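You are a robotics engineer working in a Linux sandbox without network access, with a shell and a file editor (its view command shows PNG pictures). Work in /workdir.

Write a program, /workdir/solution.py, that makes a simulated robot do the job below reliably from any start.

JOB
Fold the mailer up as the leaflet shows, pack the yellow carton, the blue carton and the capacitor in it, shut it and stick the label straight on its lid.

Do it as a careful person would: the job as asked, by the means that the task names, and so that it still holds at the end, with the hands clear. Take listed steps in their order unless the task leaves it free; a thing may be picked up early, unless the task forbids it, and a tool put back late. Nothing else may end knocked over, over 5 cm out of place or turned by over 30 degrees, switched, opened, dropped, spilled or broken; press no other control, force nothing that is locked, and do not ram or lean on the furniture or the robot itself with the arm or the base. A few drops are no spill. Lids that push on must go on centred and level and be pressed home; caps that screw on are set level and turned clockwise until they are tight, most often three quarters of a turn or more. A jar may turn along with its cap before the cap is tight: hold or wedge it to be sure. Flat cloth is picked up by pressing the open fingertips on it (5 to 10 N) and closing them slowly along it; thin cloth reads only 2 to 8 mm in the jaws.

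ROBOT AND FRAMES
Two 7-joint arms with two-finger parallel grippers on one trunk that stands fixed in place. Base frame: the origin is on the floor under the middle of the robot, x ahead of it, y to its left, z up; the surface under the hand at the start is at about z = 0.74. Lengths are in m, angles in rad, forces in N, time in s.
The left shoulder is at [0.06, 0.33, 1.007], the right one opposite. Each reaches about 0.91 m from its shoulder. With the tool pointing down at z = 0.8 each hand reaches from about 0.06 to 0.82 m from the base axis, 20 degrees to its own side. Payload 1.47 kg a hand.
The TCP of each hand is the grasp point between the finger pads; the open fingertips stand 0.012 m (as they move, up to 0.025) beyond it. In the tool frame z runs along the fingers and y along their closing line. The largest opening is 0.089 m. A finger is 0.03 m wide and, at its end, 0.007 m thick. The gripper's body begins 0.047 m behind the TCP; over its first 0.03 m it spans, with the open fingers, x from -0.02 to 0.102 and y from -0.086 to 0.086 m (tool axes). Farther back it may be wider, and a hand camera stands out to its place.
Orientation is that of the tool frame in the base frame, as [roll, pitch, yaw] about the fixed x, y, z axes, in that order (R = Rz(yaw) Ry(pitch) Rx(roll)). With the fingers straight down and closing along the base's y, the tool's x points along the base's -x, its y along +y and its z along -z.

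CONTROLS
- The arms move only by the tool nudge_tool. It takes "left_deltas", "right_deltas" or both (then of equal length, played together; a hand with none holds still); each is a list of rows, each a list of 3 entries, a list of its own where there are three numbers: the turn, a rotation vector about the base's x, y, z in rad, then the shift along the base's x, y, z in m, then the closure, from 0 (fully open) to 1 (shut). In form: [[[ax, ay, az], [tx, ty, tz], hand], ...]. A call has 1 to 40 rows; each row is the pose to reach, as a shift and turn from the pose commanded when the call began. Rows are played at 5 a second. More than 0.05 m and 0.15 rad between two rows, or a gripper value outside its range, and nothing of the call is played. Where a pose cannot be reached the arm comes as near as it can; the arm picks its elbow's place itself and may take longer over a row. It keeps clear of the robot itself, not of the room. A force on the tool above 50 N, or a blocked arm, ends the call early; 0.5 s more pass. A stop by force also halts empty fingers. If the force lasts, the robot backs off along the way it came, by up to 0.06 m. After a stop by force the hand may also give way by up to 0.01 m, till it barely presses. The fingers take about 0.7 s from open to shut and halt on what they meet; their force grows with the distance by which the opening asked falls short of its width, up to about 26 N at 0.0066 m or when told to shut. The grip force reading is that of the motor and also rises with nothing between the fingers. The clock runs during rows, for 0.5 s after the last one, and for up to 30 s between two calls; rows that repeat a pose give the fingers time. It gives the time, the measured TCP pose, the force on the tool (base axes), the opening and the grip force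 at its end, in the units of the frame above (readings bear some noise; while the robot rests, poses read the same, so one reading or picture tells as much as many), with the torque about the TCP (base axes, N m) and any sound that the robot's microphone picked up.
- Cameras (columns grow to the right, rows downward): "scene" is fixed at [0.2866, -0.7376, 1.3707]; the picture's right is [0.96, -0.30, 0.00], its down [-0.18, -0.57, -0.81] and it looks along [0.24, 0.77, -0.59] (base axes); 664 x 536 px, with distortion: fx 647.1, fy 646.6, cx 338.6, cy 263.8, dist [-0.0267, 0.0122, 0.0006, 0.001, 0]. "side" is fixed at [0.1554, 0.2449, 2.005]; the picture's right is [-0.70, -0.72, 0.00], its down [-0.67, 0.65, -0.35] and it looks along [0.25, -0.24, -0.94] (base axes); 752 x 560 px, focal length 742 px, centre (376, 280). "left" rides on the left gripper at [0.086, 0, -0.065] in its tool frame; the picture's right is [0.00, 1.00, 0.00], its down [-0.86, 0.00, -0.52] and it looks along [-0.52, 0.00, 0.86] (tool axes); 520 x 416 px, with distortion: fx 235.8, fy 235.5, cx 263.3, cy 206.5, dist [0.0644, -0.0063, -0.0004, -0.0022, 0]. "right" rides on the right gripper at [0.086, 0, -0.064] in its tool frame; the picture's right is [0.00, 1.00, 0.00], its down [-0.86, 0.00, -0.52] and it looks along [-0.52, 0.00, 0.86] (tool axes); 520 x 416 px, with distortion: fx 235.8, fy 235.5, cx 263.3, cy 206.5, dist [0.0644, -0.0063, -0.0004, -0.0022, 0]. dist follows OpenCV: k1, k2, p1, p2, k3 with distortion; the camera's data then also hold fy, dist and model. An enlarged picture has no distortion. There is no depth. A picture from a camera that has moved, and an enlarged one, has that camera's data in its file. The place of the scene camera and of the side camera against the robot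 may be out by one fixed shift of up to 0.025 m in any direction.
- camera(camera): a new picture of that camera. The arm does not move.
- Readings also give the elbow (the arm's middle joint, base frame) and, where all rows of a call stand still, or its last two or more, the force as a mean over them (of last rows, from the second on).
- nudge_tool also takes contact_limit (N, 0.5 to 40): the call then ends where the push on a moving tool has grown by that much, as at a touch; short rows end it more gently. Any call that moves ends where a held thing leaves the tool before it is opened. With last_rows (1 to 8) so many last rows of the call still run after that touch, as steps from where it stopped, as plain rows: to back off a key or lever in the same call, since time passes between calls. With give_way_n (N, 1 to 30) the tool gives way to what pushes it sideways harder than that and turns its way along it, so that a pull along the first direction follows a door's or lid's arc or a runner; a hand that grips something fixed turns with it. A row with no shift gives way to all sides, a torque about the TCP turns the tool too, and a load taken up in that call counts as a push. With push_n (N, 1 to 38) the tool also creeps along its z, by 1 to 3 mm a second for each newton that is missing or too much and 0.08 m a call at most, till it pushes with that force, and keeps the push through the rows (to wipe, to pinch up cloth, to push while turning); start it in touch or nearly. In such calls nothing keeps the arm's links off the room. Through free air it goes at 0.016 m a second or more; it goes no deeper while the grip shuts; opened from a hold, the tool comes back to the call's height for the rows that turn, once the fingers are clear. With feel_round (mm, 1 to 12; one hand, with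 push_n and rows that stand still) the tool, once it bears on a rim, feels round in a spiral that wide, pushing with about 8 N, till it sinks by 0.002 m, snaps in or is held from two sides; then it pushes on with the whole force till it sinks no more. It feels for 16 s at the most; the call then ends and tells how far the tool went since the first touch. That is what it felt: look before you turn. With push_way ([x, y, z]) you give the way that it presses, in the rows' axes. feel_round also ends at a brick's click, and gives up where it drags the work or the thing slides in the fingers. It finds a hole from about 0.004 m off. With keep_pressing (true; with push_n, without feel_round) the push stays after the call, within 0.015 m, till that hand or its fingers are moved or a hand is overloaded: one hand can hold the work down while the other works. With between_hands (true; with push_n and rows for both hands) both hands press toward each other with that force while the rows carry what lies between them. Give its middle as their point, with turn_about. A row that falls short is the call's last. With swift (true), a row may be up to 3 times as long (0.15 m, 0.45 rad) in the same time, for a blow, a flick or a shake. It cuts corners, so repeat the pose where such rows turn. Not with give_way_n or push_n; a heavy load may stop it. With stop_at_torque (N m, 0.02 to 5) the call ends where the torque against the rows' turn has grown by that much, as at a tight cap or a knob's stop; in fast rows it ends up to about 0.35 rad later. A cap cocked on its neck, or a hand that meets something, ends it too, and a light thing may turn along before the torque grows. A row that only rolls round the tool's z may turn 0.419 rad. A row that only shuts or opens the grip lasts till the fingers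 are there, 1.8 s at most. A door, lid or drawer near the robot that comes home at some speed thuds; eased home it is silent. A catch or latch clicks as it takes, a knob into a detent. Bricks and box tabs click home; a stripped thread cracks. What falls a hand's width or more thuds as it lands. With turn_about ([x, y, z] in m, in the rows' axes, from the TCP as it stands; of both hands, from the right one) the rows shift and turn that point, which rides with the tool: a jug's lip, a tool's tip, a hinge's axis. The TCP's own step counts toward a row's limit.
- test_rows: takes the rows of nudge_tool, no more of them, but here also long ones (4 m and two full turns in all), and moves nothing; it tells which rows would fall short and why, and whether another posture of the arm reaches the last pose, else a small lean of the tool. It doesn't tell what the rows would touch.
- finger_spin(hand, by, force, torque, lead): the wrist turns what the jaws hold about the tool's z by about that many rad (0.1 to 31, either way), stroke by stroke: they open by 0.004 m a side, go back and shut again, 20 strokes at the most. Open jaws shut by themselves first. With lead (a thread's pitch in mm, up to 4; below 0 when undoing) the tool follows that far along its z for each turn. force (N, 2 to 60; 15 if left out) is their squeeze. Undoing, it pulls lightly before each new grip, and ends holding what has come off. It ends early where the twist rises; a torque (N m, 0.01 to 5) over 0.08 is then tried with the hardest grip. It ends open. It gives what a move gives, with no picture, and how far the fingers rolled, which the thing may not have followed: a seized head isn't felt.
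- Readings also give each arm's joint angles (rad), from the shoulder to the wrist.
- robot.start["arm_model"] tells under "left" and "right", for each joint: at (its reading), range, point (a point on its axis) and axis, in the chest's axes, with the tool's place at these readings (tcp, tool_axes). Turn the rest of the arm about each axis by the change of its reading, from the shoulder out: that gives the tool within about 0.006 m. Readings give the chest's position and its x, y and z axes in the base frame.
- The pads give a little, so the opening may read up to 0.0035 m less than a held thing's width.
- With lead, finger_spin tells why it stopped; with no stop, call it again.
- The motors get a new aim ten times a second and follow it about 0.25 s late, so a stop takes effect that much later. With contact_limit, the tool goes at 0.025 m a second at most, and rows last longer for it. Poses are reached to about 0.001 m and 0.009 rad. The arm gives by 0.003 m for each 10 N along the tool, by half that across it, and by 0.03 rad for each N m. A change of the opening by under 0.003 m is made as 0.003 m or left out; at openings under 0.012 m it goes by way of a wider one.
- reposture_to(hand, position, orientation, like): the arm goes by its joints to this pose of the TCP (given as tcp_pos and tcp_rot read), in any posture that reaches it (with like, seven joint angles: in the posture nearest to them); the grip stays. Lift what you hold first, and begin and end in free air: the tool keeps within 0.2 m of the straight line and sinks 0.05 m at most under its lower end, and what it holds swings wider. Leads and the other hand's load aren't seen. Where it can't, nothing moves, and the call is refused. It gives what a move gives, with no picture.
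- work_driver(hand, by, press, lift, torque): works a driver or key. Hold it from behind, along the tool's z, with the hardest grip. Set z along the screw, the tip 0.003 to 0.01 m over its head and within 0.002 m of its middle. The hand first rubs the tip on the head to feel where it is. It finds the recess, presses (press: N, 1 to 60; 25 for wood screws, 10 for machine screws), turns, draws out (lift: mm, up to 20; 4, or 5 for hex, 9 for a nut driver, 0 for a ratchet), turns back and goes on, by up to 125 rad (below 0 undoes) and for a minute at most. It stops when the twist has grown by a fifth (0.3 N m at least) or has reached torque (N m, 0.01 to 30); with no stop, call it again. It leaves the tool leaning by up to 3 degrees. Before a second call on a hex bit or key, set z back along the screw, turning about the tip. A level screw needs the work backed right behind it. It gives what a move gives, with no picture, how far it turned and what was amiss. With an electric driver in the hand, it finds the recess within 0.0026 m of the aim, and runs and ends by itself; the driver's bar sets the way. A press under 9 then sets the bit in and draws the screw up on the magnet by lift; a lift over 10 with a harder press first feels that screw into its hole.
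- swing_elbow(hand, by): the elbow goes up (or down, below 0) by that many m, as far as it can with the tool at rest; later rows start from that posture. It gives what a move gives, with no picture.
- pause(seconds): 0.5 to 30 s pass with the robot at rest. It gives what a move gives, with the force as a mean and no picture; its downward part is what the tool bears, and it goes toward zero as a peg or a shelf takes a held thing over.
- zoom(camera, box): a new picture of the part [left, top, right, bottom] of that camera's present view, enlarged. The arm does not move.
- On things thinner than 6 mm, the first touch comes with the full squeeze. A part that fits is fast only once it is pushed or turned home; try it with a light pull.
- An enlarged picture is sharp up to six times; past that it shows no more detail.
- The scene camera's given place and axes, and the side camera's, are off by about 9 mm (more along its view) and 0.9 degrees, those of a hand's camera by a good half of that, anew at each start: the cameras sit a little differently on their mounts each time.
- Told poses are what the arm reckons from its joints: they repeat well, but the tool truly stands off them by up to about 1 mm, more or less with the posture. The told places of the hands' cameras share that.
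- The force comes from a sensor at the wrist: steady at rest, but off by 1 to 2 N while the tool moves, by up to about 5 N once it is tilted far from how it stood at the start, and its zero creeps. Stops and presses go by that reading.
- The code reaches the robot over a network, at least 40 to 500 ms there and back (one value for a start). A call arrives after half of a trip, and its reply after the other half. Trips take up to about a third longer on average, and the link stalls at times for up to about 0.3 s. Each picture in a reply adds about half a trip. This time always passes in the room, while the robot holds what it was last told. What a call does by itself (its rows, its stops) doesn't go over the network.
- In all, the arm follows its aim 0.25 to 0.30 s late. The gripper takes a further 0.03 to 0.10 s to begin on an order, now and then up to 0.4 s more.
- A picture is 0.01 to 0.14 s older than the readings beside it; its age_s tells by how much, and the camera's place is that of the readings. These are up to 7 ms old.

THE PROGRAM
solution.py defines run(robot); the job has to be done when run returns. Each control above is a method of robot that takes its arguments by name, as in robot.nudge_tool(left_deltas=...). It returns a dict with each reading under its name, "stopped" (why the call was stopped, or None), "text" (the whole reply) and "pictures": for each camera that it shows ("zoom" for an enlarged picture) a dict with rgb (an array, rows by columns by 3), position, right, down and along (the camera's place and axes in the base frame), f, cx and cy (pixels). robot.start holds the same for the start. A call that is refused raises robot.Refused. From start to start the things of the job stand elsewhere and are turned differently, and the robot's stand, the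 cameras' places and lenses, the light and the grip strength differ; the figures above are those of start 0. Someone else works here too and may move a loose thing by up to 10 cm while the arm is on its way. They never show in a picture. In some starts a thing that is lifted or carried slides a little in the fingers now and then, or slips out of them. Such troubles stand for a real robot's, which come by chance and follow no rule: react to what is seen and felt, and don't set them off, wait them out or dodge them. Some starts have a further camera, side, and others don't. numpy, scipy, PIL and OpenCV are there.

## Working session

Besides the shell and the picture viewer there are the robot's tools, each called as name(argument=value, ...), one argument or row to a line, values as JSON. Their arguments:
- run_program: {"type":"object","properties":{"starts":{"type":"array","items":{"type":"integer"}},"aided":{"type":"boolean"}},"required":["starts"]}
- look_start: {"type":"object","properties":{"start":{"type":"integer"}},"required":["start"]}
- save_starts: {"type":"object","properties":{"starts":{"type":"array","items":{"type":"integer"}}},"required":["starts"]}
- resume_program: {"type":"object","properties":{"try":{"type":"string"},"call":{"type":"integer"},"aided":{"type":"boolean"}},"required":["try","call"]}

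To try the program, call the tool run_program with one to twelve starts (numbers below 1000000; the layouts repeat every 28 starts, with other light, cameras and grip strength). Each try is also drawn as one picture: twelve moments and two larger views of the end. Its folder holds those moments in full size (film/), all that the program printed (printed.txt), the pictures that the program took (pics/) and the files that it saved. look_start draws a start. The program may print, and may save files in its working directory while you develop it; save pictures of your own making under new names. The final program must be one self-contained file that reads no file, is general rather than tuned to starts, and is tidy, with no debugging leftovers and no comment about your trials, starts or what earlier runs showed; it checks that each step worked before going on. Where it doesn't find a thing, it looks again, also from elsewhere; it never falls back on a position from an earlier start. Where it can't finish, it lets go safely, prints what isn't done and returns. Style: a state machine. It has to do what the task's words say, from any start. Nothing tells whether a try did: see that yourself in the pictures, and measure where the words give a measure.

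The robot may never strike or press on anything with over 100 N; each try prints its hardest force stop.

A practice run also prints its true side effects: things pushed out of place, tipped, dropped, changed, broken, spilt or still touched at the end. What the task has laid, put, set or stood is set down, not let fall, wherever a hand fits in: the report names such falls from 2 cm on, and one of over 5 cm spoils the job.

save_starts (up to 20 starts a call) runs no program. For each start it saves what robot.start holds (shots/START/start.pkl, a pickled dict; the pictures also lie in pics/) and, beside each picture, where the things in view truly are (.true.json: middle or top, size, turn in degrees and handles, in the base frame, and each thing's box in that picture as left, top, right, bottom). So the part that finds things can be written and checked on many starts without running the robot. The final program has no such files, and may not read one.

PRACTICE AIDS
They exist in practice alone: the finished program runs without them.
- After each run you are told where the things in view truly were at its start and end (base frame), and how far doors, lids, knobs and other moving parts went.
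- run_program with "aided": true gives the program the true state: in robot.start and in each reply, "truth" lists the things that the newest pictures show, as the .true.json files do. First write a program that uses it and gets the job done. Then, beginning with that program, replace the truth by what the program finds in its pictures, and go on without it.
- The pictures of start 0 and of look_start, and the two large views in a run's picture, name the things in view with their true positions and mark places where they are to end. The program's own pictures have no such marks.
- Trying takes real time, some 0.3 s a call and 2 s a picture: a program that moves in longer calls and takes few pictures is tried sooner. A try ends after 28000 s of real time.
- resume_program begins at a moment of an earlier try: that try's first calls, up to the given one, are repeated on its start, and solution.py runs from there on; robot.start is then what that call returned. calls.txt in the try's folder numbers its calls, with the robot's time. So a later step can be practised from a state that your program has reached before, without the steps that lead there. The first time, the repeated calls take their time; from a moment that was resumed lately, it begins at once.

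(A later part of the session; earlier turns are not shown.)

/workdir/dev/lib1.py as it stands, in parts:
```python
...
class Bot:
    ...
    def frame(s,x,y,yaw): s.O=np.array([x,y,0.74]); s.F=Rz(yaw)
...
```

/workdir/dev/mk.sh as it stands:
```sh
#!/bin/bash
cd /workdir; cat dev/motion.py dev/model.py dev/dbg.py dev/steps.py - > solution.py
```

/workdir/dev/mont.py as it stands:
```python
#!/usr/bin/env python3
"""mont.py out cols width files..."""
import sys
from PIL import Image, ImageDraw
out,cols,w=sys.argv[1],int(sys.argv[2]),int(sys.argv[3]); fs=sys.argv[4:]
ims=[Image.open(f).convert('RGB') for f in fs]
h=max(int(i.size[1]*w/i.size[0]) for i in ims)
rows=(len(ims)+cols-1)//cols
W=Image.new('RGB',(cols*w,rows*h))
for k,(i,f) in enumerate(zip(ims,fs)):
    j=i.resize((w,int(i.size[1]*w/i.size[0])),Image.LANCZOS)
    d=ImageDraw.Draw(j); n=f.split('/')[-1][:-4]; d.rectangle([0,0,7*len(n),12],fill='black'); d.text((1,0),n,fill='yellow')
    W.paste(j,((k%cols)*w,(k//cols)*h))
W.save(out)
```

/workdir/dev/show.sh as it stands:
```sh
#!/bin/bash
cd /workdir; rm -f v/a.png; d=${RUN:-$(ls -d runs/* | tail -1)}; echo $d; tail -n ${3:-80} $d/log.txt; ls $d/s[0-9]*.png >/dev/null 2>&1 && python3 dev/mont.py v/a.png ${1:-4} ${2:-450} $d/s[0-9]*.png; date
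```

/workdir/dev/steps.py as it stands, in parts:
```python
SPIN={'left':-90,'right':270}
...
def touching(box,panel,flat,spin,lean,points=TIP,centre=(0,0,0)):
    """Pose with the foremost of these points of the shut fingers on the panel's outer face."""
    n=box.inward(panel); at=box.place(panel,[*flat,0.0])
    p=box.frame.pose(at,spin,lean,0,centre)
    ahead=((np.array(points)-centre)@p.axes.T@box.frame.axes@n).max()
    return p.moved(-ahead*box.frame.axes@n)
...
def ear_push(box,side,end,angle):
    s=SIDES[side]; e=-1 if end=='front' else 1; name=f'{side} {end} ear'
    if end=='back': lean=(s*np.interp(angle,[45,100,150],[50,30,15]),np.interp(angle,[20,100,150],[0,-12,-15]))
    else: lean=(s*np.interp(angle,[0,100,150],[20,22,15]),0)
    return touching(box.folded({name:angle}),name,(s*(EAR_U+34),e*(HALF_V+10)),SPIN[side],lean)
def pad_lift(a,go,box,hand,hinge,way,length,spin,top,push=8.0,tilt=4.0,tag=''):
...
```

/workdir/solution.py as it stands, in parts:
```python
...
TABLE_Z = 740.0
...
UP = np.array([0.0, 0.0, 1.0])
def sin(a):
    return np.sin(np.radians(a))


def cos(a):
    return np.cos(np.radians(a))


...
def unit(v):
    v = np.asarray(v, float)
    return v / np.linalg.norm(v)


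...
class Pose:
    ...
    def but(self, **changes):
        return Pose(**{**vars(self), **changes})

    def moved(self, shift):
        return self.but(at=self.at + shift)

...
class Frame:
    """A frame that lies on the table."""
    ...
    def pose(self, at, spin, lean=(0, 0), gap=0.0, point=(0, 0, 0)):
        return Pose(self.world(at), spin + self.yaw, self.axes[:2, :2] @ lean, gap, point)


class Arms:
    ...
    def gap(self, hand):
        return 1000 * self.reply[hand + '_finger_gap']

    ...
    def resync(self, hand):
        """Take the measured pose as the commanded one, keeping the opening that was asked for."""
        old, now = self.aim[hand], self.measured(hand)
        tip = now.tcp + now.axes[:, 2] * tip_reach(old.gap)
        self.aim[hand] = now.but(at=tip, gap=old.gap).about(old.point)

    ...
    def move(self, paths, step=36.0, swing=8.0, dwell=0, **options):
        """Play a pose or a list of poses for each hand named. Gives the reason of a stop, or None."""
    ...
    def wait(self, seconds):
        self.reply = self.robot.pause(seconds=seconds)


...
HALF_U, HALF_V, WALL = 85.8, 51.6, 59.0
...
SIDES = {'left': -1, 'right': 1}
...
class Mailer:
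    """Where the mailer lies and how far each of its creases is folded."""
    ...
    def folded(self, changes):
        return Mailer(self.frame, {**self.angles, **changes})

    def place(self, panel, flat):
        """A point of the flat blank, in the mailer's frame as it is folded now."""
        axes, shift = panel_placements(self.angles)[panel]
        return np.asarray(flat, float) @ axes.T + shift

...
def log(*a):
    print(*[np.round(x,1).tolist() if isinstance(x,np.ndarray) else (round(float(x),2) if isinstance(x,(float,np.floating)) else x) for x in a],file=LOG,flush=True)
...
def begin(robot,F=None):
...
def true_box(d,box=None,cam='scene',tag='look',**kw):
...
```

View /workdir/v/a.png

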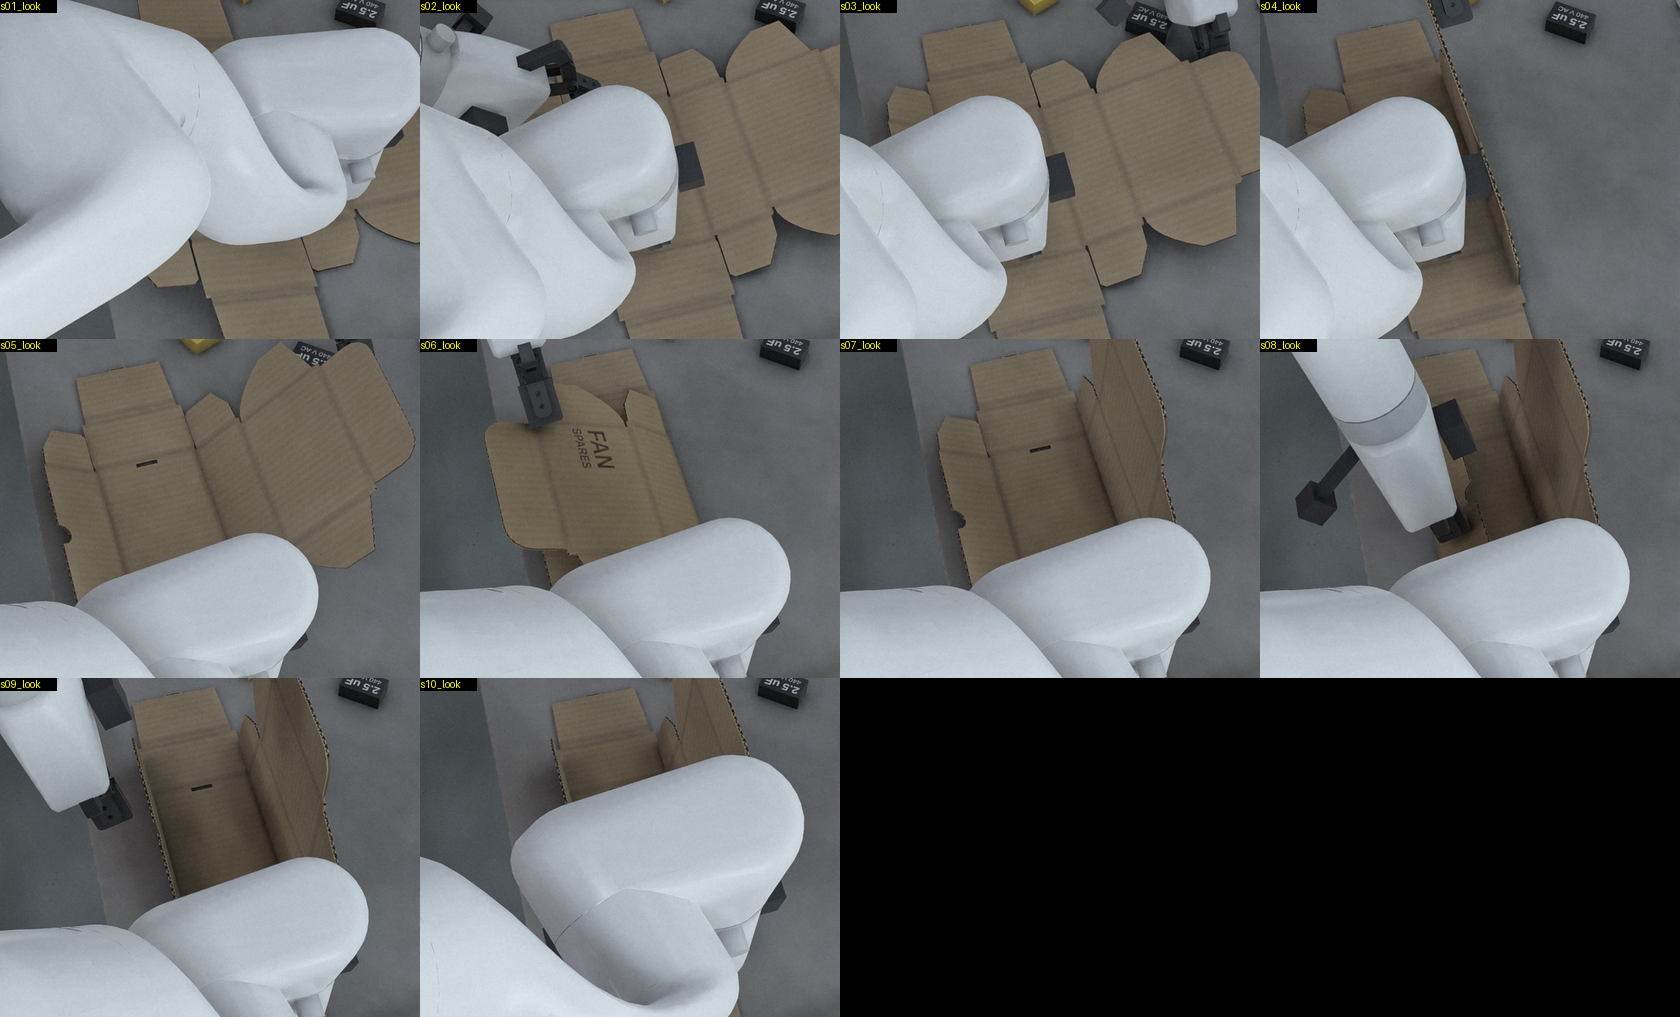

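```bash
cd /workdir; cp solution.py dev/exp_walls.py
cat >> dev/steps.py <<'EOF'
HELD={}
def bear(a,d,h,n):
    sh=unit(np.array([60,330 if h=='left' else -330,0])-a.aim[h].at*[1,1,0])*0.3*n
    a.move({h:a.aim[h].moved(sh)},step=1.2,dwell=6,push_n=n,push_way=[0,0,-1],keep_pressing=True); d.st('hold'); HELD[h]=(sh,n)
def ease(a,h):
    sh,n=HELD.pop(h)
    a.move({h:a.aim[h].moved(-sh+UP*n*.65)},step=6,dwell=1); a.resync(h)
def wall_grip(box,hand,gap,dz=0,u=45):
    s=SIDES[hand]; b=box.folded({'front':87})
    return box.frame.pose(b.place('front',(s*u,-51.6-34,1.5))+UP*dz,180 if s<0 else 0,(s*20,-3),gap)
def grip_hold(a,d,go,box,hand,n=12):
    go(None,**{hand:[wall_grip(box,hand,40,130),wall_grip(box,hand,40,40),wall_grip(box,hand,40)]})
    go('grip',**{hand:wall_grip(box,hand,0)},dwell=1); log('gap',a.gap(hand))
    bear(a,d,hand,n)
def grip_release(a,d,go,hand):
    ease(a,hand); d.st('eased')
    go(None,**{hand:a.aim[hand].but(gap=40)},dwell=1)
    go('released',**{hand:[a.aim[hand].moved(UP*40),a.aim[hand].moved(UP*130)]})
def fold_ear(a,d,go,box,side,end,top=145,wait=5):
    s=SIDES[side]; e=-1 if end=='front' else 1; X=box.frame.axes
    Q=lambda t: ear_push(box,side,end,t)
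    st=Q(-12)
    go(end+' in',**{side:[st.moved(X@[s*50,0,110]),st.moved(X@[s*50,0,30]),st]})
    go(end+' over',**{side:[Q(t) for t in list(range(0,top,15))+[top]]},dwell=1)
    true_box(d,box,at=(s*80,0,40),r=130); d.F=box.frame
    a.wait(wait)
    go(end+' back',**{side:[Q(t) for t in list(range(top-15,55,-15))]+[Q(60).moved(X@[s*35,0,20]),Q(60).moved(X@[s*50,0,110])]})
EOF
dev/mk.sh <<'EOF'
def run(robot):
    a,d,go=begin(robot,Frame(505,-14,-89)); box=Mailer(d.F,{'front':82,'back':79,'lid':6}); P=box.frame.pose
    go(right=P((230,-60,180),270),left=P((-200,-80,180),180))
    box=true_box(d,box,at=(0,0,50)); 
    grip_hold(a,d,go,box,'left'); box=true_box(d,box,at=(0,0,50))
    fold_ear(a,d,go,box,'right','back'); fold_ear(a,d,go,box,'right','front')
    grip_release(a,d,go,'left')
    go(right=P((230,-60,180),0),left=P((-200,-80,180),-90))
    box=true_box(d,box,at=(0,0,50)); 
    grip_hold(a,d,go,box,'right'); box=true_box(d,box,at=(0,0,50))
    fold_ear(a,d,go,box,'left','back'); fold_ear(a,d,go,box,'left','front')
    box=true_box(d,box,at=(0,0,50),cam='side'); 
EOF
```

```text
(no output)
```

resume_program(
  try="027_start24",
  call=39,
  aided=true,
)

```text
start 24: the program ran to its end; ended at 163 s after 38 calls; force stops 3, the hardest at 58 N; side effects: sp box front is still touched; picture: runs/028_start24/film.png
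truly, at the start (base frame, m): mailer middle [0.459, -0.003, 0.741], turned -90.0 degrees; yellow carton middle [0.593, 0.233, 0.749], turned 115.0 degrees; mailer inside top [0.463, -0.003, 0.743], turned -90.0 degrees; blue carton middle [0.627, 0.369, 0.748], turned -101.0 degrees; capacitor middle [0.706, 0.151, 0.749], turned 141.0 degrees; label middle [0.548, -0.341, 0.816], turned -77.0 degrees; mailer left inner wall middle [0.457, 0.177, 0.741], turned to -0.0 degrees (shut 90.0, open 0.0); mailer left wall top middle [0.458, 0.145, 0.741], turned to -0.0 degrees (shut 90.0, open 0.0); mailer left outer wall middle [0.458, 0.112, 0.741], turned to -0.0 degrees (shut 90.0, open 0.0); mailer right front ear middle [0.38, -0.109, 0.741], turned to -0.0 degrees (shut 90.0, open 0.0); mailer left front ear middle [0.378, 0.101, 0.741], turned to -0.0 degrees (shut 90.0, open 0.0); mailer right outer wall middle [0.459, -0.119, 0.741], turned to -0.0 degrees (shut 90.0, open 0.0); mailer front wall middle [0.378, -0.004, 0.741], turned to -0.0 degrees (shut 90.0, open 0.0); mailer right wall top middle [0.459, -0.152, 0.741], turned to -0.0 degrees (shut 90.0, open 0.0); mailer left back ear middle [0.537, 0.102, 0.741], turned to 0.0 degrees (shut 90.0, open 0.0); mailer right inner wall middle [0.46, -0.184, 0.741], turned to -0.0 degrees (shut 90.0, open 0.0)
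truly, at the end (base frame, m): mailer middle [0.527, -0.038, 0.741], turned -114.0 degrees; yellow carton middle [0.593, 0.233, 0.749], turned 115.0 degrees; mailer inside top [0.531, -0.04, 0.743], turned -114.0 degrees; blue carton middle [0.627, 0.369, 0.748], turned -101.0 degrees; capacitor middle [0.71, 0.148, 0.749], turned 146.0 degrees; label middle [0.548, -0.341, 0.815], turned -77.0 degrees; mailer front wall middle [0.453, -0.006, 0.746], turned to 8.6 degrees (shut 90.0, open 0.0); mailer right front ear middle [0.412, -0.102, 0.746], turned to 0.2 degrees (shut 90.0, open 0.0); mailer right outer wall middle [0.48, -0.144, 0.742], turned to 0.1 degrees (shut 90.0, open 0.0); mailer right wall top middle [0.467, -0.174, 0.742], turned to 1.0 degrees (shut 90.0, open 0.0); mailer back wall middle [0.6, -0.071, 0.749], turned to 13.7 degrees (shut 90.0, open 0.0); mailer left front ear middle [0.497, 0.09, 0.746], turned to -0.1 degrees (shut 90.0, open 0.0); mailer right back ear middle [0.556, -0.166, 0.749], turned to 1.1 degrees (shut 90.0, open 0.0); mailer right inner wall middle [0.454, -0.203, 0.742], turned to 0.0 degrees (shut 90.0, open 0.0); mailer left outer wall middle [0.574, 0.067, 0.742], turned to 0.0 degrees (shut 90.0, open 0.0); mailer left inner wall middle [0.6, 0.127, 0.742], turned to -0.0 degrees (shut 90.0, open 0.0)
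truly, parts that move: mailer left inner wall turns from 90 (shut) to 0 (open) degrees: -0 at the start, -0.1 to -0 on the way, -0 at the end; mailer left wall top turns from 90 (shut) to 0 (open) degrees: -0 at the start, -0.1 to 1.7 on the way, 1.2 at the end; mailer left outer wall turns from 90 (shut) to 0 (open) degrees: -0 at the start, -0.2 to 2.9 on the way, 0 at the end; mailer right front ear turns from 90 (shut) to 0 (open) degrees: -0 at the start, -0 to 0.3 on the way, 0.2 at the end; mailer left front ear turns from 90 (shut) to 0 (open) degrees: -0 at the start, -0.1 to 0.3 on the way, -0.1 at the end; mailer right outer wall turns from 90 (shut) to 0 (open) degrees: -0 at the start, -0.3 to 3.3 on the way, 0.1 at the end; mailer front wall turns from 90 (shut) to 0 (open) degrees: -0 at the start, -0 to 24.6 on the way, 8.6 at the end; mailer right wall top turns from 90 (shut) to 0 (open) degrees: -0 at the start, -0 to 2.7 on the way, 1 at the end
```

```bash
cd /workdir; dev/show.sh 4 420
```

```text
runs/028_start24
   snap look M[28, 18, 14] y-22 t13 Rout=1 Rbe=1 F=12
grip t 79.4 l [-45.5, -52.7, 36.0] [0.5, -0.0, -0.5] r [223.5, -1.7, 164.4] [0.0, 0.0, 0.0] | M[1, -2, 2] y0 t0 F=12 B=14 Rout=1 
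gap 0.0
hold t 81.9 l [-45.7, -55.7, 8.0] [0.5, -2.4, 7.4] r [223.6, -1.9, 164.5] [-0.1, -0.1, 0.1] | M[1, -2, 3] y0 t2 F=8 B=14 Rout=1 
   snap look M[1, -2, 3] y0 t2 F=8 B=14 Rout=1
back in t 85.8 l [-46.7, -52.0, 8.3] [0.8, 0.4, 1.3] r [168.5, 69.8, 11.4] [-2.1, -0.1, 2.9] | M[-1, 0, 1] y0 t0 F=8 Rbe=1 stopped in row 14 (right hand): the force on the tool passed its limit at 58 N (the readings are from after the stop); the commanded pose is now the measured one
back over t 86.9 l [-47.0, -52.0, 8.5] [1.0, -0.8, 1.0] r [152.0, 73.8, 14.0] [-0.9, -0.0, 3.8] | M[-1, 0, 1] y0 t0 F=8 Rbe=1 stopped in row 3 (right hand): the force on the tool passed its limit at 50 N (the readings are from after the stop); the commanded pose is now the measured one
   snap look M[-1, 0, 1] y0 t0 F=8 Rbe=1
back back t 96.3 l [-47.0, -52.2, 8.5] [0.7, 0.2, 0.5] r [157.8, 54.9, 138.3] [-0.5, 0.4, 0.8] | M[-2, -1, 1] y0 t0 F=9 B=14 
front in t 99.2 l [-47.4, -52.2, 9.5] [-1.0, -0.2, 2.0] r [117.8, -57.6, 2.3] [12.9, -2.6, 35.4] | M[-25, 6, 2] y0 t0 F=8 Rtop=3 B=14 Rbe=1 
front over t 102.3 l [-47.0, -52.3, 9.4] [0.6, -0.8, 2.2] r [57.8, -58.7, 26.2] [-0.0, 0.3, 0.3] | M[-24, 5, 1] y-1 t0 F=8 Rtop=1 B=14 Rbe=1 
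   snap look M[-24, 5, 1] y-1 t0 F=8 Rtop=1 B=14 Rbe=1
front back t 111.1 l [-47.0, -52.2, 9.3] [0.6, -0.2, 2.1] r [157.4, -58.2, 138.2] [-0.5, 0.1, 0.4] | M[-24, 5, 1] y-1 t0 F=8 B=14 
eased t 112.5 l [-45.6, -48.3, 16.2] [0.7, -0.3, -0.2] r [157.3, -58.1, 138.0] [-0.3, 0.1, 0.3] | M[-24, 5, 2] y-1 t0 F=9 B=14 
released t 115.8 l [-45.8, -49.4, 145.5] [0.3, -0.6, -0.5] r [157.3, -58.1, 138.1] [-0.3, 0.3, 0.3] | M[-24, 5, 2] y-1 t0 F=9 Rtop=1 B=14 
   snap look M[-24, 5, 2] y-1 t0 Rtop=1 Rbe=1 F=9
grip t 128.7 l [-150.4, -180.7, 179.6] [-0.1, -0.0, 0.0] r [45.7, -53.4, 35.3] [-0.4, 0.1, 0.5] | M[0, 0, 2] y-0 t0 F=9 Rtop=1 Rbe=1 B=14 
gap 0.0
hold t 131.2 l [-150.3, -181.0, 179.7] [-0.0, -0.1, 0.0] r [47.4, -55.8, 7.6] [1.3, -1.6, 7.1] | M[0, 0, 7] y-0 t6 F=6 Rout=1 Rtop=1 Rbe=1 B=14 
   snap look M[0, 0, 7] y-0 t6 F=6 Rout=1 Rtop=1 Rbe=1 B=14
back in t 135.5 l [-139.6, 66.1, 5.5] [2.2, -2.1, 2.4] r [46.9, -53.9, 8.7] [0.1, 0.1, 2.7] | M[1, 2, 1] y0 t0 F=8 Rout=1 Rtop=1 stopped in row 15 (left hand): the force on the tool passed its limit at 50 N (the readings are from after the stop); the commanded pose is now the measured one
back over t 138.6 l [-58.8, 56.8, 25.3] [0.4, 0.1, -0.3] r [47.1, -54.1, 8.2] [0.1, 0.3, 2.0] | M[8, -2, 1] y-2 t0 Lbe=1 F=8 B=14 Ltop=1 Rtop=1 
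   snap look M[8, -2, 1] y-2 t0 Lbe=1 F=8 B=14 Ltop=1 Rtop=1
back back t 147.7 l [-158.9, 56.4, 137.6] [1.2, -0.6, -0.2] r [47.0, -54.1, 8.2] [0.3, 0.0, 2.4] | M[8, -2, 1] y-2 t0 F=8 Rtop=1 B=14 Rbe=1 Ltop=1 
front in t 150.2 l [-122.9, -57.1, 3.0] [-10.0, -1.4, 20.1] r [47.5, -54.2, 8.5] [1.3, 0.3, 2.4] | M[18, 0, 2] y-2 t0 F=8 Ltop=2 Rtop=1 B=14 Lbe=1 
front over t 153.3 l [-59.7, -58.1, 25.3] [0.6, -0.3, -0.3] r [47.0, -54.1, 8.4] [-0.0, 0.1, 2.7] | M[18, 0, 1] y-2 t0 F=9 Ltop=1 Rtop=1 B=14 Lbe=1 
   snap look M[18, 0, 1] y-2 t0 F=9 Ltop=1 Rtop=1 B=14 Lbe=1
front back t 162.2 l [-158.9, -58.5, 136.4] [0.7, -0.3, -0.3] r [47.0, -54.1, 8.4] [-0.3, 0.3, 2.5] | M[18, 0, 1] y-2 t0 F=9 Rtop=1 B=14 Rbe=1 
   snap look M[18, 0, 1] y-2 t0 F=9 Rtop=1 B=14 Rbe=1
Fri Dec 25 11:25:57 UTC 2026
```

View /workdir/v/a.png

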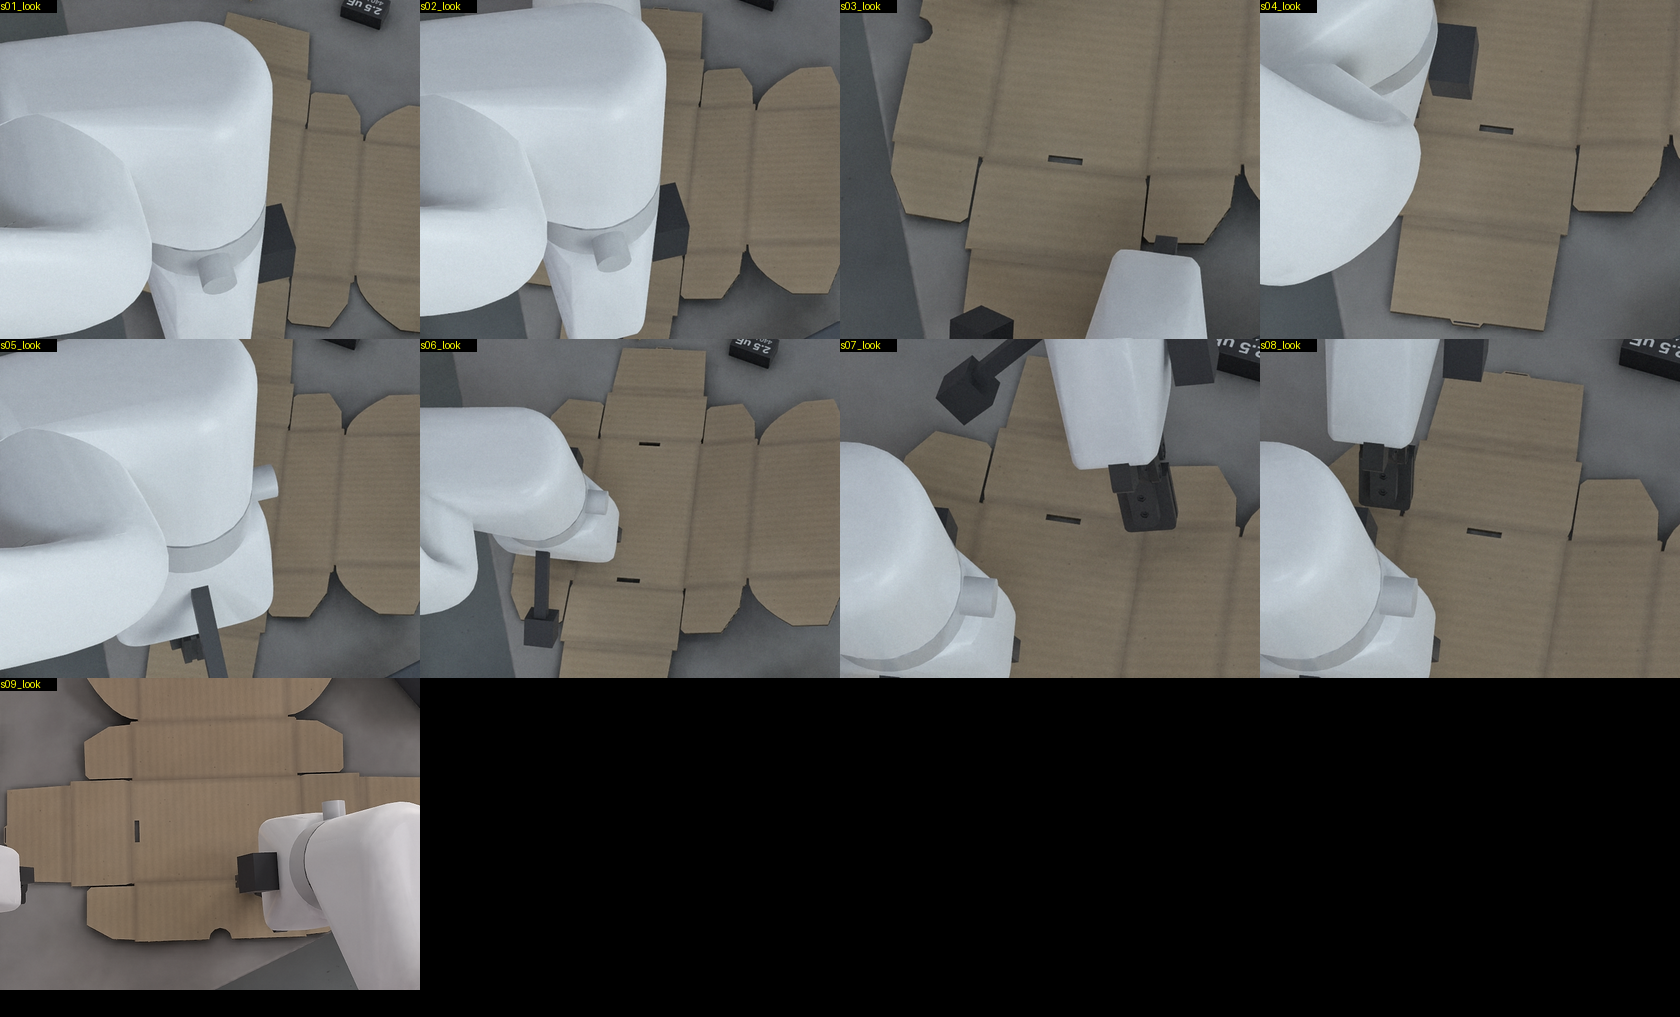

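```bash
cd /workdir; tail -4 runs/027_start24/calls.txt | cut -c1-150
```

```text
63 136.1 s zoom
64 138.7 s nudge_tool
65 140.3 s nudge_tool
66 140.5 s zoom
```

resume_program(
  try="027_start24",
  call=66,
  aided=true,
)

```text
start 24: the program ran to its end; ended at 238 s after 38 calls; force stops 2, the hardest at 50 N; side effects: sp box front is still touched; picture: runs/029_start24/film.png
truly, at the start (base frame, m): mailer middle [0.459, -0.003, 0.741], turned -90.0 degrees; yellow carton middle [0.593, 0.233, 0.749], turned 115.0 degrees; mailer inside top [0.463, -0.003, 0.743], turned -90.0 degrees; blue carton middle [0.627, 0.369, 0.748], turned -101.0 degrees; capacitor middle [0.706, 0.151, 0.749], turned 141.0 degrees; label middle [0.548, -0.341, 0.816], turned -77.0 degrees; mailer left inner wall middle [0.457, 0.177, 0.741], turned to -0.0 degrees (shut 90.0, open 0.0); mailer left wall top middle [0.458, 0.145, 0.741], turned to -0.0 degrees (shut 90.0, open 0.0); mailer left outer wall middle [0.458, 0.112, 0.741], turned to -0.0 degrees (shut 90.0, open 0.0); mailer right front ear middle [0.38, -0.109, 0.741], turned to -0.0 degrees (shut 90.0, open 0.0); mailer left front ear middle [0.378, 0.101, 0.741], turned to -0.0 degrees (shut 90.0, open 0.0); mailer right outer wall middle [0.459, -0.119, 0.741], turned to -0.0 degrees (shut 90.0, open 0.0); mailer front wall middle [0.378, -0.004, 0.741], turned to -0.0 degrees (shut 90.0, open 0.0); mailer right wall top middle [0.459, -0.152, 0.741], turned to -0.0 degrees (shut 90.0, open 0.0); mailer left back ear middle [0.537, 0.102, 0.741], turned to 0.0 degrees (shut 90.0, open 0.0); mailer right inner wall middle [0.46, -0.184, 0.741], turned to -0.0 degrees (shut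 90.0, open 0.0)
truly, at the end (base frame, m): mailer middle [0.511, -0.012, 0.742], turned -88.0 degrees; yellow carton middle [0.593, 0.233, 0.749], turned 115.0 degrees; mailer inside top [0.515, -0.012, 0.743], turned -88.0 degrees; blue carton middle [0.627, 0.369, 0.748], turned -101.0 degrees; capacitor middle [0.706, 0.151, 0.749], turned 141.0 degrees; label middle [0.547, -0.342, 0.816], turned -77.0 degrees; mailer right front ear middle [0.483, -0.099, 0.771], turned to 82.6 degrees (shut 90.0, open 0.0); mailer front wall middle [0.458, -0.014, 0.771], turned to 87.2 degrees (shut 90.0, open 0.0); mailer right outer wall middle [0.514, -0.128, 0.742], turned to 0.1 degrees (shut 90.0, open 0.0); mailer right back ear middle [0.558, -0.109, 0.773], turned to 47.1 degrees (shut 90.0, open 0.0); mailer right wall top middle [0.515, -0.161, 0.742], turned to -0.3 degrees (shut 90.0, open 0.0); mailer back wall middle [0.571, -0.01, 0.77], turned to 72.0 degrees (shut 90.0, open 0.0); mailer left lid wing middle [0.588, 0.086, 0.847], turned to 0.0 degrees (shut 90.0, open 0.0); mailer left front ear middle [0.477, 0.072, 0.771], turned to 83.1 degrees (shut 90.0, open 0.0); mailer left inner wall middle [0.505, 0.168, 0.742], turned to -0.0 degrees (shut 90.0, open 0.0); mailer left wall top middle [0.506, 0.136, 0.742], turned to -0.0 degrees (shut 90.0, open 0.0)
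truly, parts that move: mailer left inner wall turns from 90 (shut) to 0 (open) degrees: -0 at the start, -0 to -0 on the way, -0 at the end; mailer left wall top turns from 90 (shut) to 0 (open) degrees: -0 at the start, -0 to -0 on the way, -0 at the end; mailer left outer wall turns from 90 (shut) to 0 (open) degrees: -0 at the start, -0 to 0.9 on the way, 0.5 at the end; mailer right front ear turns from 90 (shut) to 0 (open) degrees: -0 at the start, -6.7 to 141.8 on the way, 82.6 at the end; mailer left front ear turns from 90 (shut) to 0 (open) degrees: -0 at the start, -6.7 to 143.3 on the way, 83.1 at the end; mailer right outer wall turns from 90 (shut) to 0 (open) degrees: -0 at the start, -0.4 to 0.9 on the way, 0.1 at the end; mailer front wall turns from 90 (shut) to 0 (open) degrees: -0 at the start, -0 to 139.6 on the way, 87.2 at the end; mailer right wall top turns from 90 (shut) to 0 (open) degrees: -0 at the start, -1.1 to -0 on the way, -0.3 at the end
```

```bash
cd /workdir; dev/show.sh 4 420; tail -1 $(ls -d runs/* | tail -1)/calls.txt
```

```text
runs/029_start24
   snap look M[0, 0, 1] y0 t0 Lfe=-1 Rfe=-1
grip t 154.1 l [-45.2, -53.2, 35.9] [0.3, -0.5, -0.3] r [230.4, -59.1, 180.5] [0.0, 0.1, 0.0] | M[-1, 0, 2] y1 t0 Lfe=-1 F=87 Lbe=-1 B=76 lid=6 Rfe=-1 
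gap 2.8
hold t 156.6 l [-44.9, -53.4, 34.8] [0.4, -1.4, 12.0] r [230.4, -59.3, 180.6] [-0.1, 0.2, 0.1] | M[-1, 1, 2] y1 t0 Lfe=-1 F=87 Lbe=-1 B=76 lid=6 Rfe=-1 
   snap look M[-1, 1, 2] y1 t0 Lfe=-1 F=87 Lbe=-1 B=76 lid=6 Rfe=-1
back in t 160.1 l [-43.9, -52.0, 35.0] [0.8, -0.5, 1.6] r [158.9, 79.7, 52.9] [-0.1, 0.5, 0.7] | M[0, 1, 2] y0 t0 Lfe=-1 F=87 Rbe=-1 Lbe=-1 stopped in row 12 (right hand): the force on the tool passed its limit at 50 N (the readings are from after the stop); the commanded pose is now the measured one
back over t 161.5 l [-47.7, -51.6, 34.9] [-0.3, -0.5, 0.1] r [128.1, 77.6, 24.3] [0.2, -1.0, 1.6] | M[-5, 2, 1] y1 t0 Lfe=-1 F=87 Lbe=-1 stopped in row 4 (right hand): the force on the tool passed its limit at 50 N (the readings are from after the stop); the commanded pose is now the measured one
   snap look M[-5, 2, 2] y1 t0 Rbe=1 Lfe=-1 F=87 Lbe=-1
back back t 171.0 l [-47.4, -51.6, 35.2] [0.5, -0.5, 0.9] r [161.3, 31.6, 127.7] [0.0, 0.9, 0.3] | M[-4, 2, 2] y0 t0 Lfe=-1 F=87 Lout=1 Rwing=6 Lbe=-1 B=80 Rbe=47 lid=6 
front in t 173.5 l [-47.3, -51.6, 35.2] [0.8, -0.4, 0.5] r [112.9, -76.0, 10.9] [0.4, 0.7, 0.0] | M[-4, 2, 2] y1 t0 Rfe=-1 Lfe=-1 F=87 Lout=1 Rbe=47 Lbe=-1 
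front over t 176.7 l [-47.7, -52.0, 35.0] [-0.7, -1.3, 1.0] r [64.9, -17.7, 15.1] [0.7, 1.1, 0.5] | M[-4, 1, 2] y0 t0 Rfe=142 Lfe=-1 F=87 Rbe=47 Lout=1 B=78 Rwing=6 
   snap look M[-4, 1, 2] y0 t0 Rfe=142 Lfe=-1 F=87 Rbe=47 Lout=1 B=78 Rwing=6
front back t 185.6 l [-47.5, -51.6, 35.1] [0.5, -0.4, 0.8] r [162.3, -29.2, 124.0] [-0.1, 0.4, 0.3] | M[-4, 2, 2] y0 t0 Lfe=-1 F=87 Lout=1 Lbe=-1 B=78 Rwing=6 Rfe=83 lid=6 
eased t 187.1 l [-44.8, -48.2, 42.4] [0.5, -0.5, -0.1] r [161.9, -29.2, 123.8] [0.1, 0.6, -0.1] | M[0, 5, 6] y1 t4 Lfe=-1 F=83 Lout=1 Lbe=-1 B=77 Rfe=83 Rwing=6 
released t 190.4 l [-45.5, -48.5, 172.9] [0.5, -0.2, -0.4] r [161.8, -29.3, 123.8] [0.1, 0.4, 0.1] | M[-1, 5, 1] y0 t0 Rwing=6 Rfe=83 tuck=1 Rbe=47 lid=6 F=82 
   snap look M[-1, 5, 1] y0 t0 Lfe=-1 Rwing=6 Rfe=83 Lout=1
grip t 203.5 l [-199.5, -81.9, 180.2] [-0.0, -0.1, 0.0] r [45.2, -53.2, 35.9] [-0.1, 0.2, 0.4] | M[1, -1, 2] y-0 t0 Rfe=83 F=87 Rbe=47 B=75 Rwing=6 lid=6 Lfe=-1 
gap 2.8
hold t 206.0 l [-199.6, -82.0, 180.2] [-0.1, -0.1, 0.1] r [45.1, -53.2, 35.3] [-1.4, -0.2, 11.7] | M[1, 0, 2] y-0 t0 Rfe=83 F=87 Rbe=47 B=75 Rwing=6 lid=6 Lfe=-1 
   snap look M[1, 0, 2] y-0 t0 Rfe=83 F=87 Rbe=47 B=75 Rwing=6 lid=6 Lfe=-1
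back in t 209.7 l [-112.9, 76.0, 5.5] [0.6, -0.6, -0.2] r [44.9, -52.3, 35.3] [-0.7, -0.6, 12.8] | M[0, 0, 2] y0 t0 Rfe=83 F=87 Lout=1 Rbe=47 
back over t 213.6 l [-63.6, 23.3, 19.3] [-0.2, -1.0, 0.7] r [45.0, -52.1, 35.2] [0.7, -0.8, 12.7] | M[0, 0, 1] y0 t0 Lbe=141 Rfe=83 F=87 Lout=1 Lfe=-1 B=73 Rbe=47 
   snap look M[0, 0, 1] y0 t0 Lbe=140 Rfe=83 F=87 Lout=1 Lfe=-1 B=73 Rbe=47
back back t 222.5 l [-162.0, 31.1, 127.1] [0.8, -1.0, -0.1] r [45.0, -52.0, 35.2] [0.5, -0.8, 12.6] | M[0, 0, 2] y0 t0 Rfe=83 F=87 Rbe=47 B=72 Lbe=82 Rwing=6 
front in t 225.2 l [-112.8, -76.7, 9.5] [0.5, -0.5, -0.2] r [45.0, -52.1, 35.2] [0.5, -0.6, 12.2] | M[0, 0, 1] y0 t0 Lfe=-1 Rfe=83 F=87 Rbe=47 Lbe=82 
front over t 228.3 l [-65.6, -18.5, 13.4] [-0.5, 0.1, -0.5] r [44.9, -52.1, 34.9] [-0.4, 0.5, 10.7] | M[1, 0, 2] y0 t0 Lfe=143 Rfe=83 F=87 Lbe=82 B=72 Rbe=47 
   snap look M[1, 0, 1] y0 t0 Lfe=143 Rfe=83 F=87 Lbe=82 B=72 Rbe=47
front back t 237.3 l [-162.0, -30.7, 122.1] [0.3, -0.4, -0.2] r [44.9, -52.1, 34.5] [0.5, -0.6, 12.0] | M[0, 0, 2] y0 t0 Rfe=83 F=87 Rbe=47 B=72 Lfe=83 
   snap look M[0, 0, 1] y0 t0 Rfe=83 F=87 Rbe=47 B=72 Lfe=83
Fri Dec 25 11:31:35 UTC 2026
104 237.7 s zoom
```

View /workdir/v/a.png

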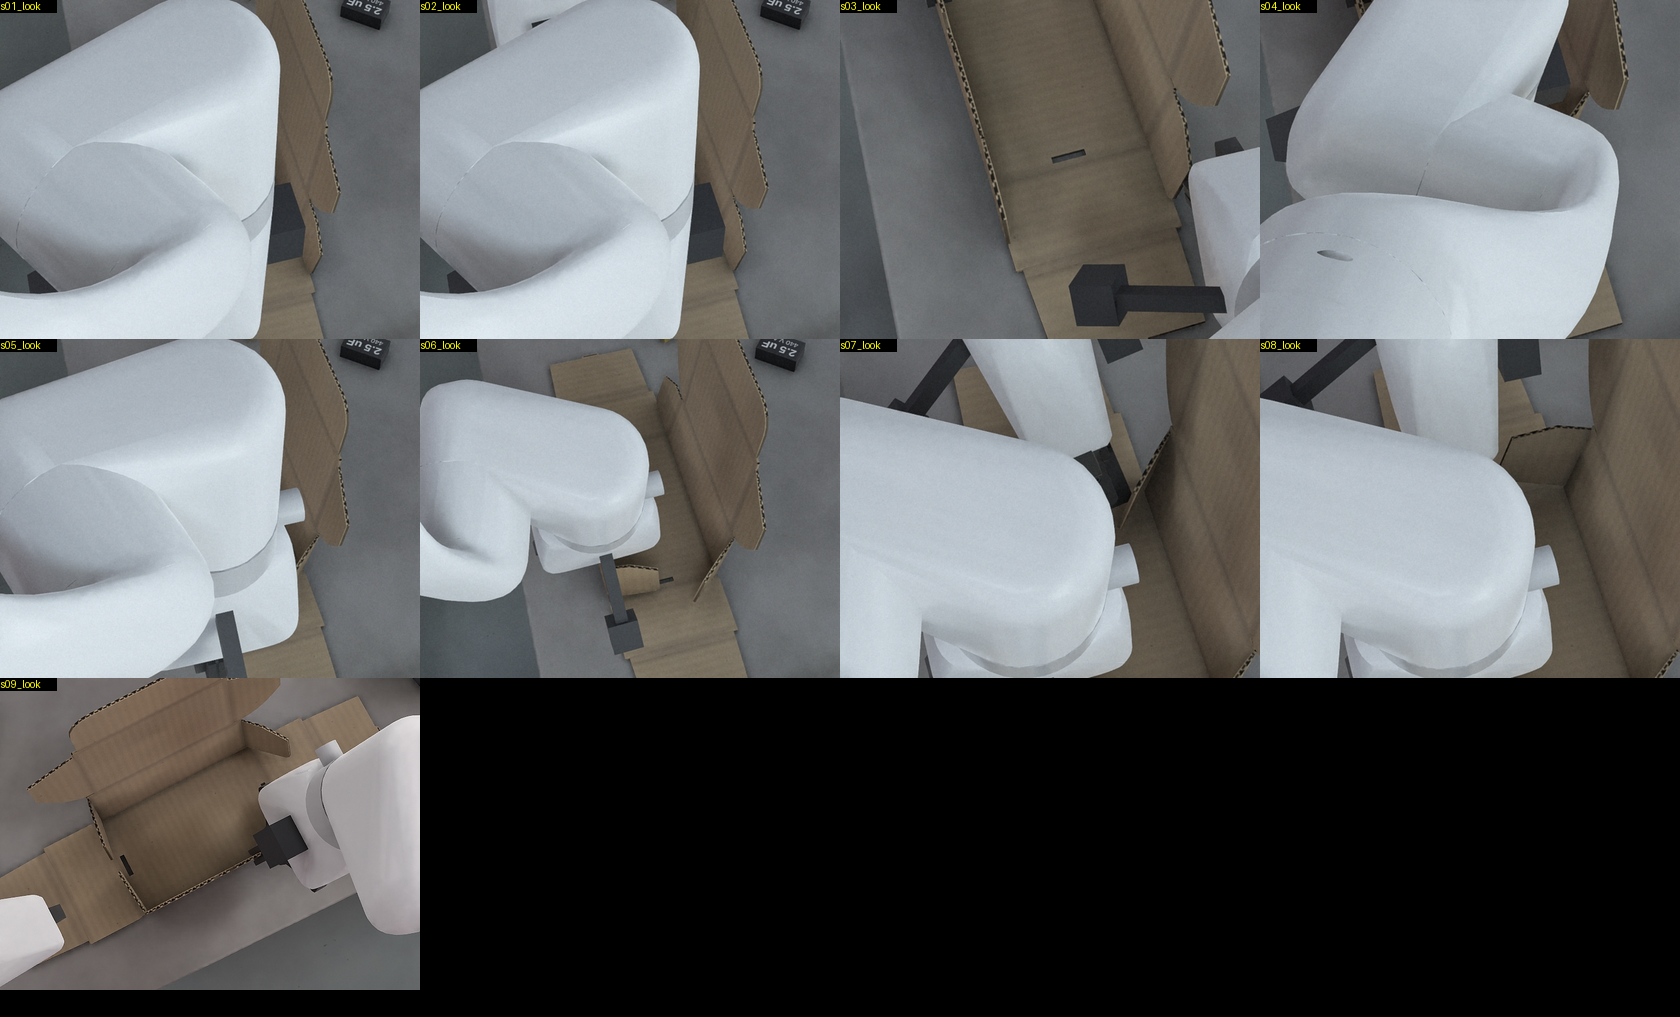

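```bash
cd /workdir; ls runs/029_start24/film; grep -n "" runs/029_start24/calls.txt | sed -n 72,78p | cut -c1-120; python3 - <<'EOF'
from PIL import Image
import glob
f=sorted(glob.glob('runs/029_start24/film/*'))
print([Image.open(x).size for x in f][:3])
EOF
```

```text
00_68s.png
01_86s.png
02_99s.png
03_106s.png
04_122s.png
05_140s.png
06_148s.png
07_168s.png
08_187s.png
09_199s.png
10_223s.png
11_238s.png
72:72 156.6 s nudge_tool
73:73 156.8 s zoom
74:74 160.1 s nudge_tool
75:75 161.5 s nudge_tool
76:76 161.6 s zoom
77:77 167.6 s pause
78:78 171.0 s nudge_tool
[(640, 400), (640, 400), (640, 400)]
```

View /workdir/runs/029_start24/film.png

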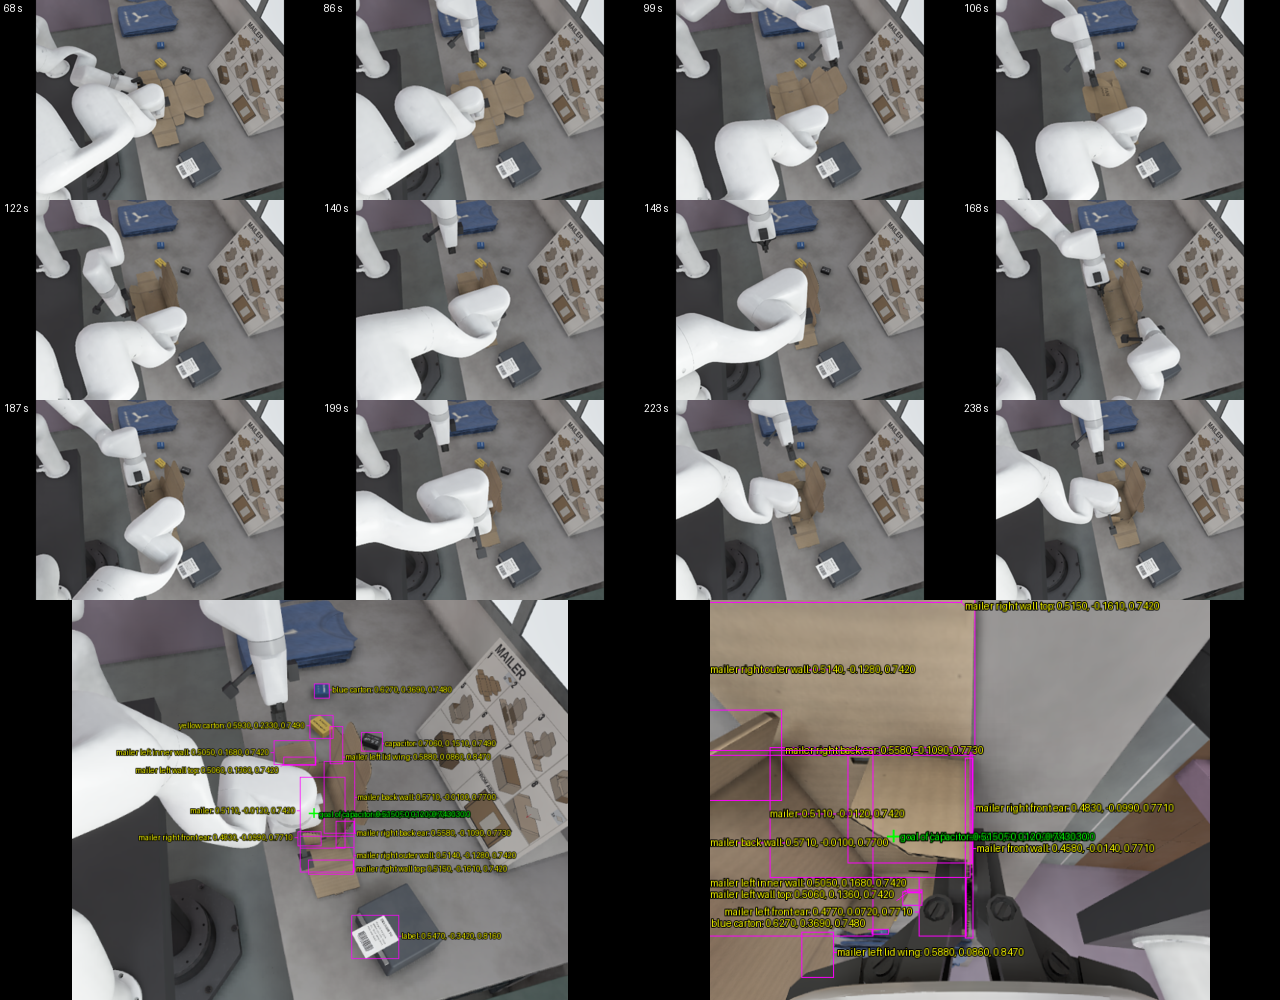

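```bash
cd /workdir; cp solution.py dev/exp_ears.py
cat >> dev/steps.py <<'EOF'
def roll_side(a,d,go,box,side,look=True):
    s=SIDES[side]; P=box.frame.pose; X=box.frame.axes
    def see(tag):
        if look: true_box(d,box,at=(s*80,0,50),r=140,tag=tag,cam='side'); d.F=box.frame
    E,O=pad_lift(a,go,box,side,(s*HALF_U,0),(s,0),125.8,SPIN[side],35,5.5)
    see('lifted')
    go('off',**{side:[E(25,O(25)),E(17,O(17)),E(17,-16)]},dwell=1)
    def C(th,psi,lam,r=44):
        b=box.folded({side+' outer':th,side+' top':psi/2,side+' inner':psi/2})
        return touching(b,side+' inner',(s*(151.4+r),0),SPIN[side],(s*lam,-6))
    out=P((s*235,0,12),SPIN[side],(s*30,-6))
    go('under',**{side:[E(17,-16,25).but(gap=0,point=(0,0,0)).moved(X@[s*10,0,0]),out,out.moved(X@[-s*22,0,0])]},dwell=1)
    see('under')
    go('up',**{side:[C(t,10,30,r) for t,r in ((15,58),(25,55),(35,52),(45,49),(55,46),(65,44),(75,44),(85,44))]},dwell=1)
    see('up')
    go('over',**{side:[C(90,p,np.interp(p,[20,75],[30,0])) for p in (20,35,50,65,75)]},dwell=1)
    see('over')
    def J(phi,outer,r=44):
        u=79.3-r*cos(phi)-1.5*sin(phi); z=60.6-r*sin(phi)+1.5*cos(phi)+1.5
        return P((s*(u+outer)/2,0,z),SPIN[side],(0,-6),outer-u)
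    go('open',**{side:J(-15,102)},dwell=2)
    go('down',**{side:[J(0,102),J(12,100),J(22,92),J(35,89),J(50,88.5),J(62,88.5)]},dwell=1,step=10)
    see('down')
    z=a.aim[side].at[2]-TABLE_Z
    K=lambda g: P((s*(88-max(g,10)/2),0,z),SPIN[side],(0,-6),g)
    go('pinch',**{side:[K(g) for g in (24,19,14,10,0)]},dwell=4); log('gap',a.gap(side),a.reply['text'][-300:])
    see('pinch')
    go('let',**{side:K(0).but(gap=30)},dwell=2)
    go('away',**{side:[a.aim[side].moved(UP*50),a.aim[side].moved(X@[s*60,-30,140])]})
    see('done')
EOF
dev/mk.sh <<'EOF'
def run(robot):
    a,d,go=begin(robot,Frame(511,-12,-88)); box=Mailer(d.F,{'front':87,'back':72,'lid':6}); P=box.frame.pose
    box=true_box(d,box,at=(0,0,50),cam='side'); 
    roll_side(a,d,go,box,'left')
EOF
```

```text
(no output)
```

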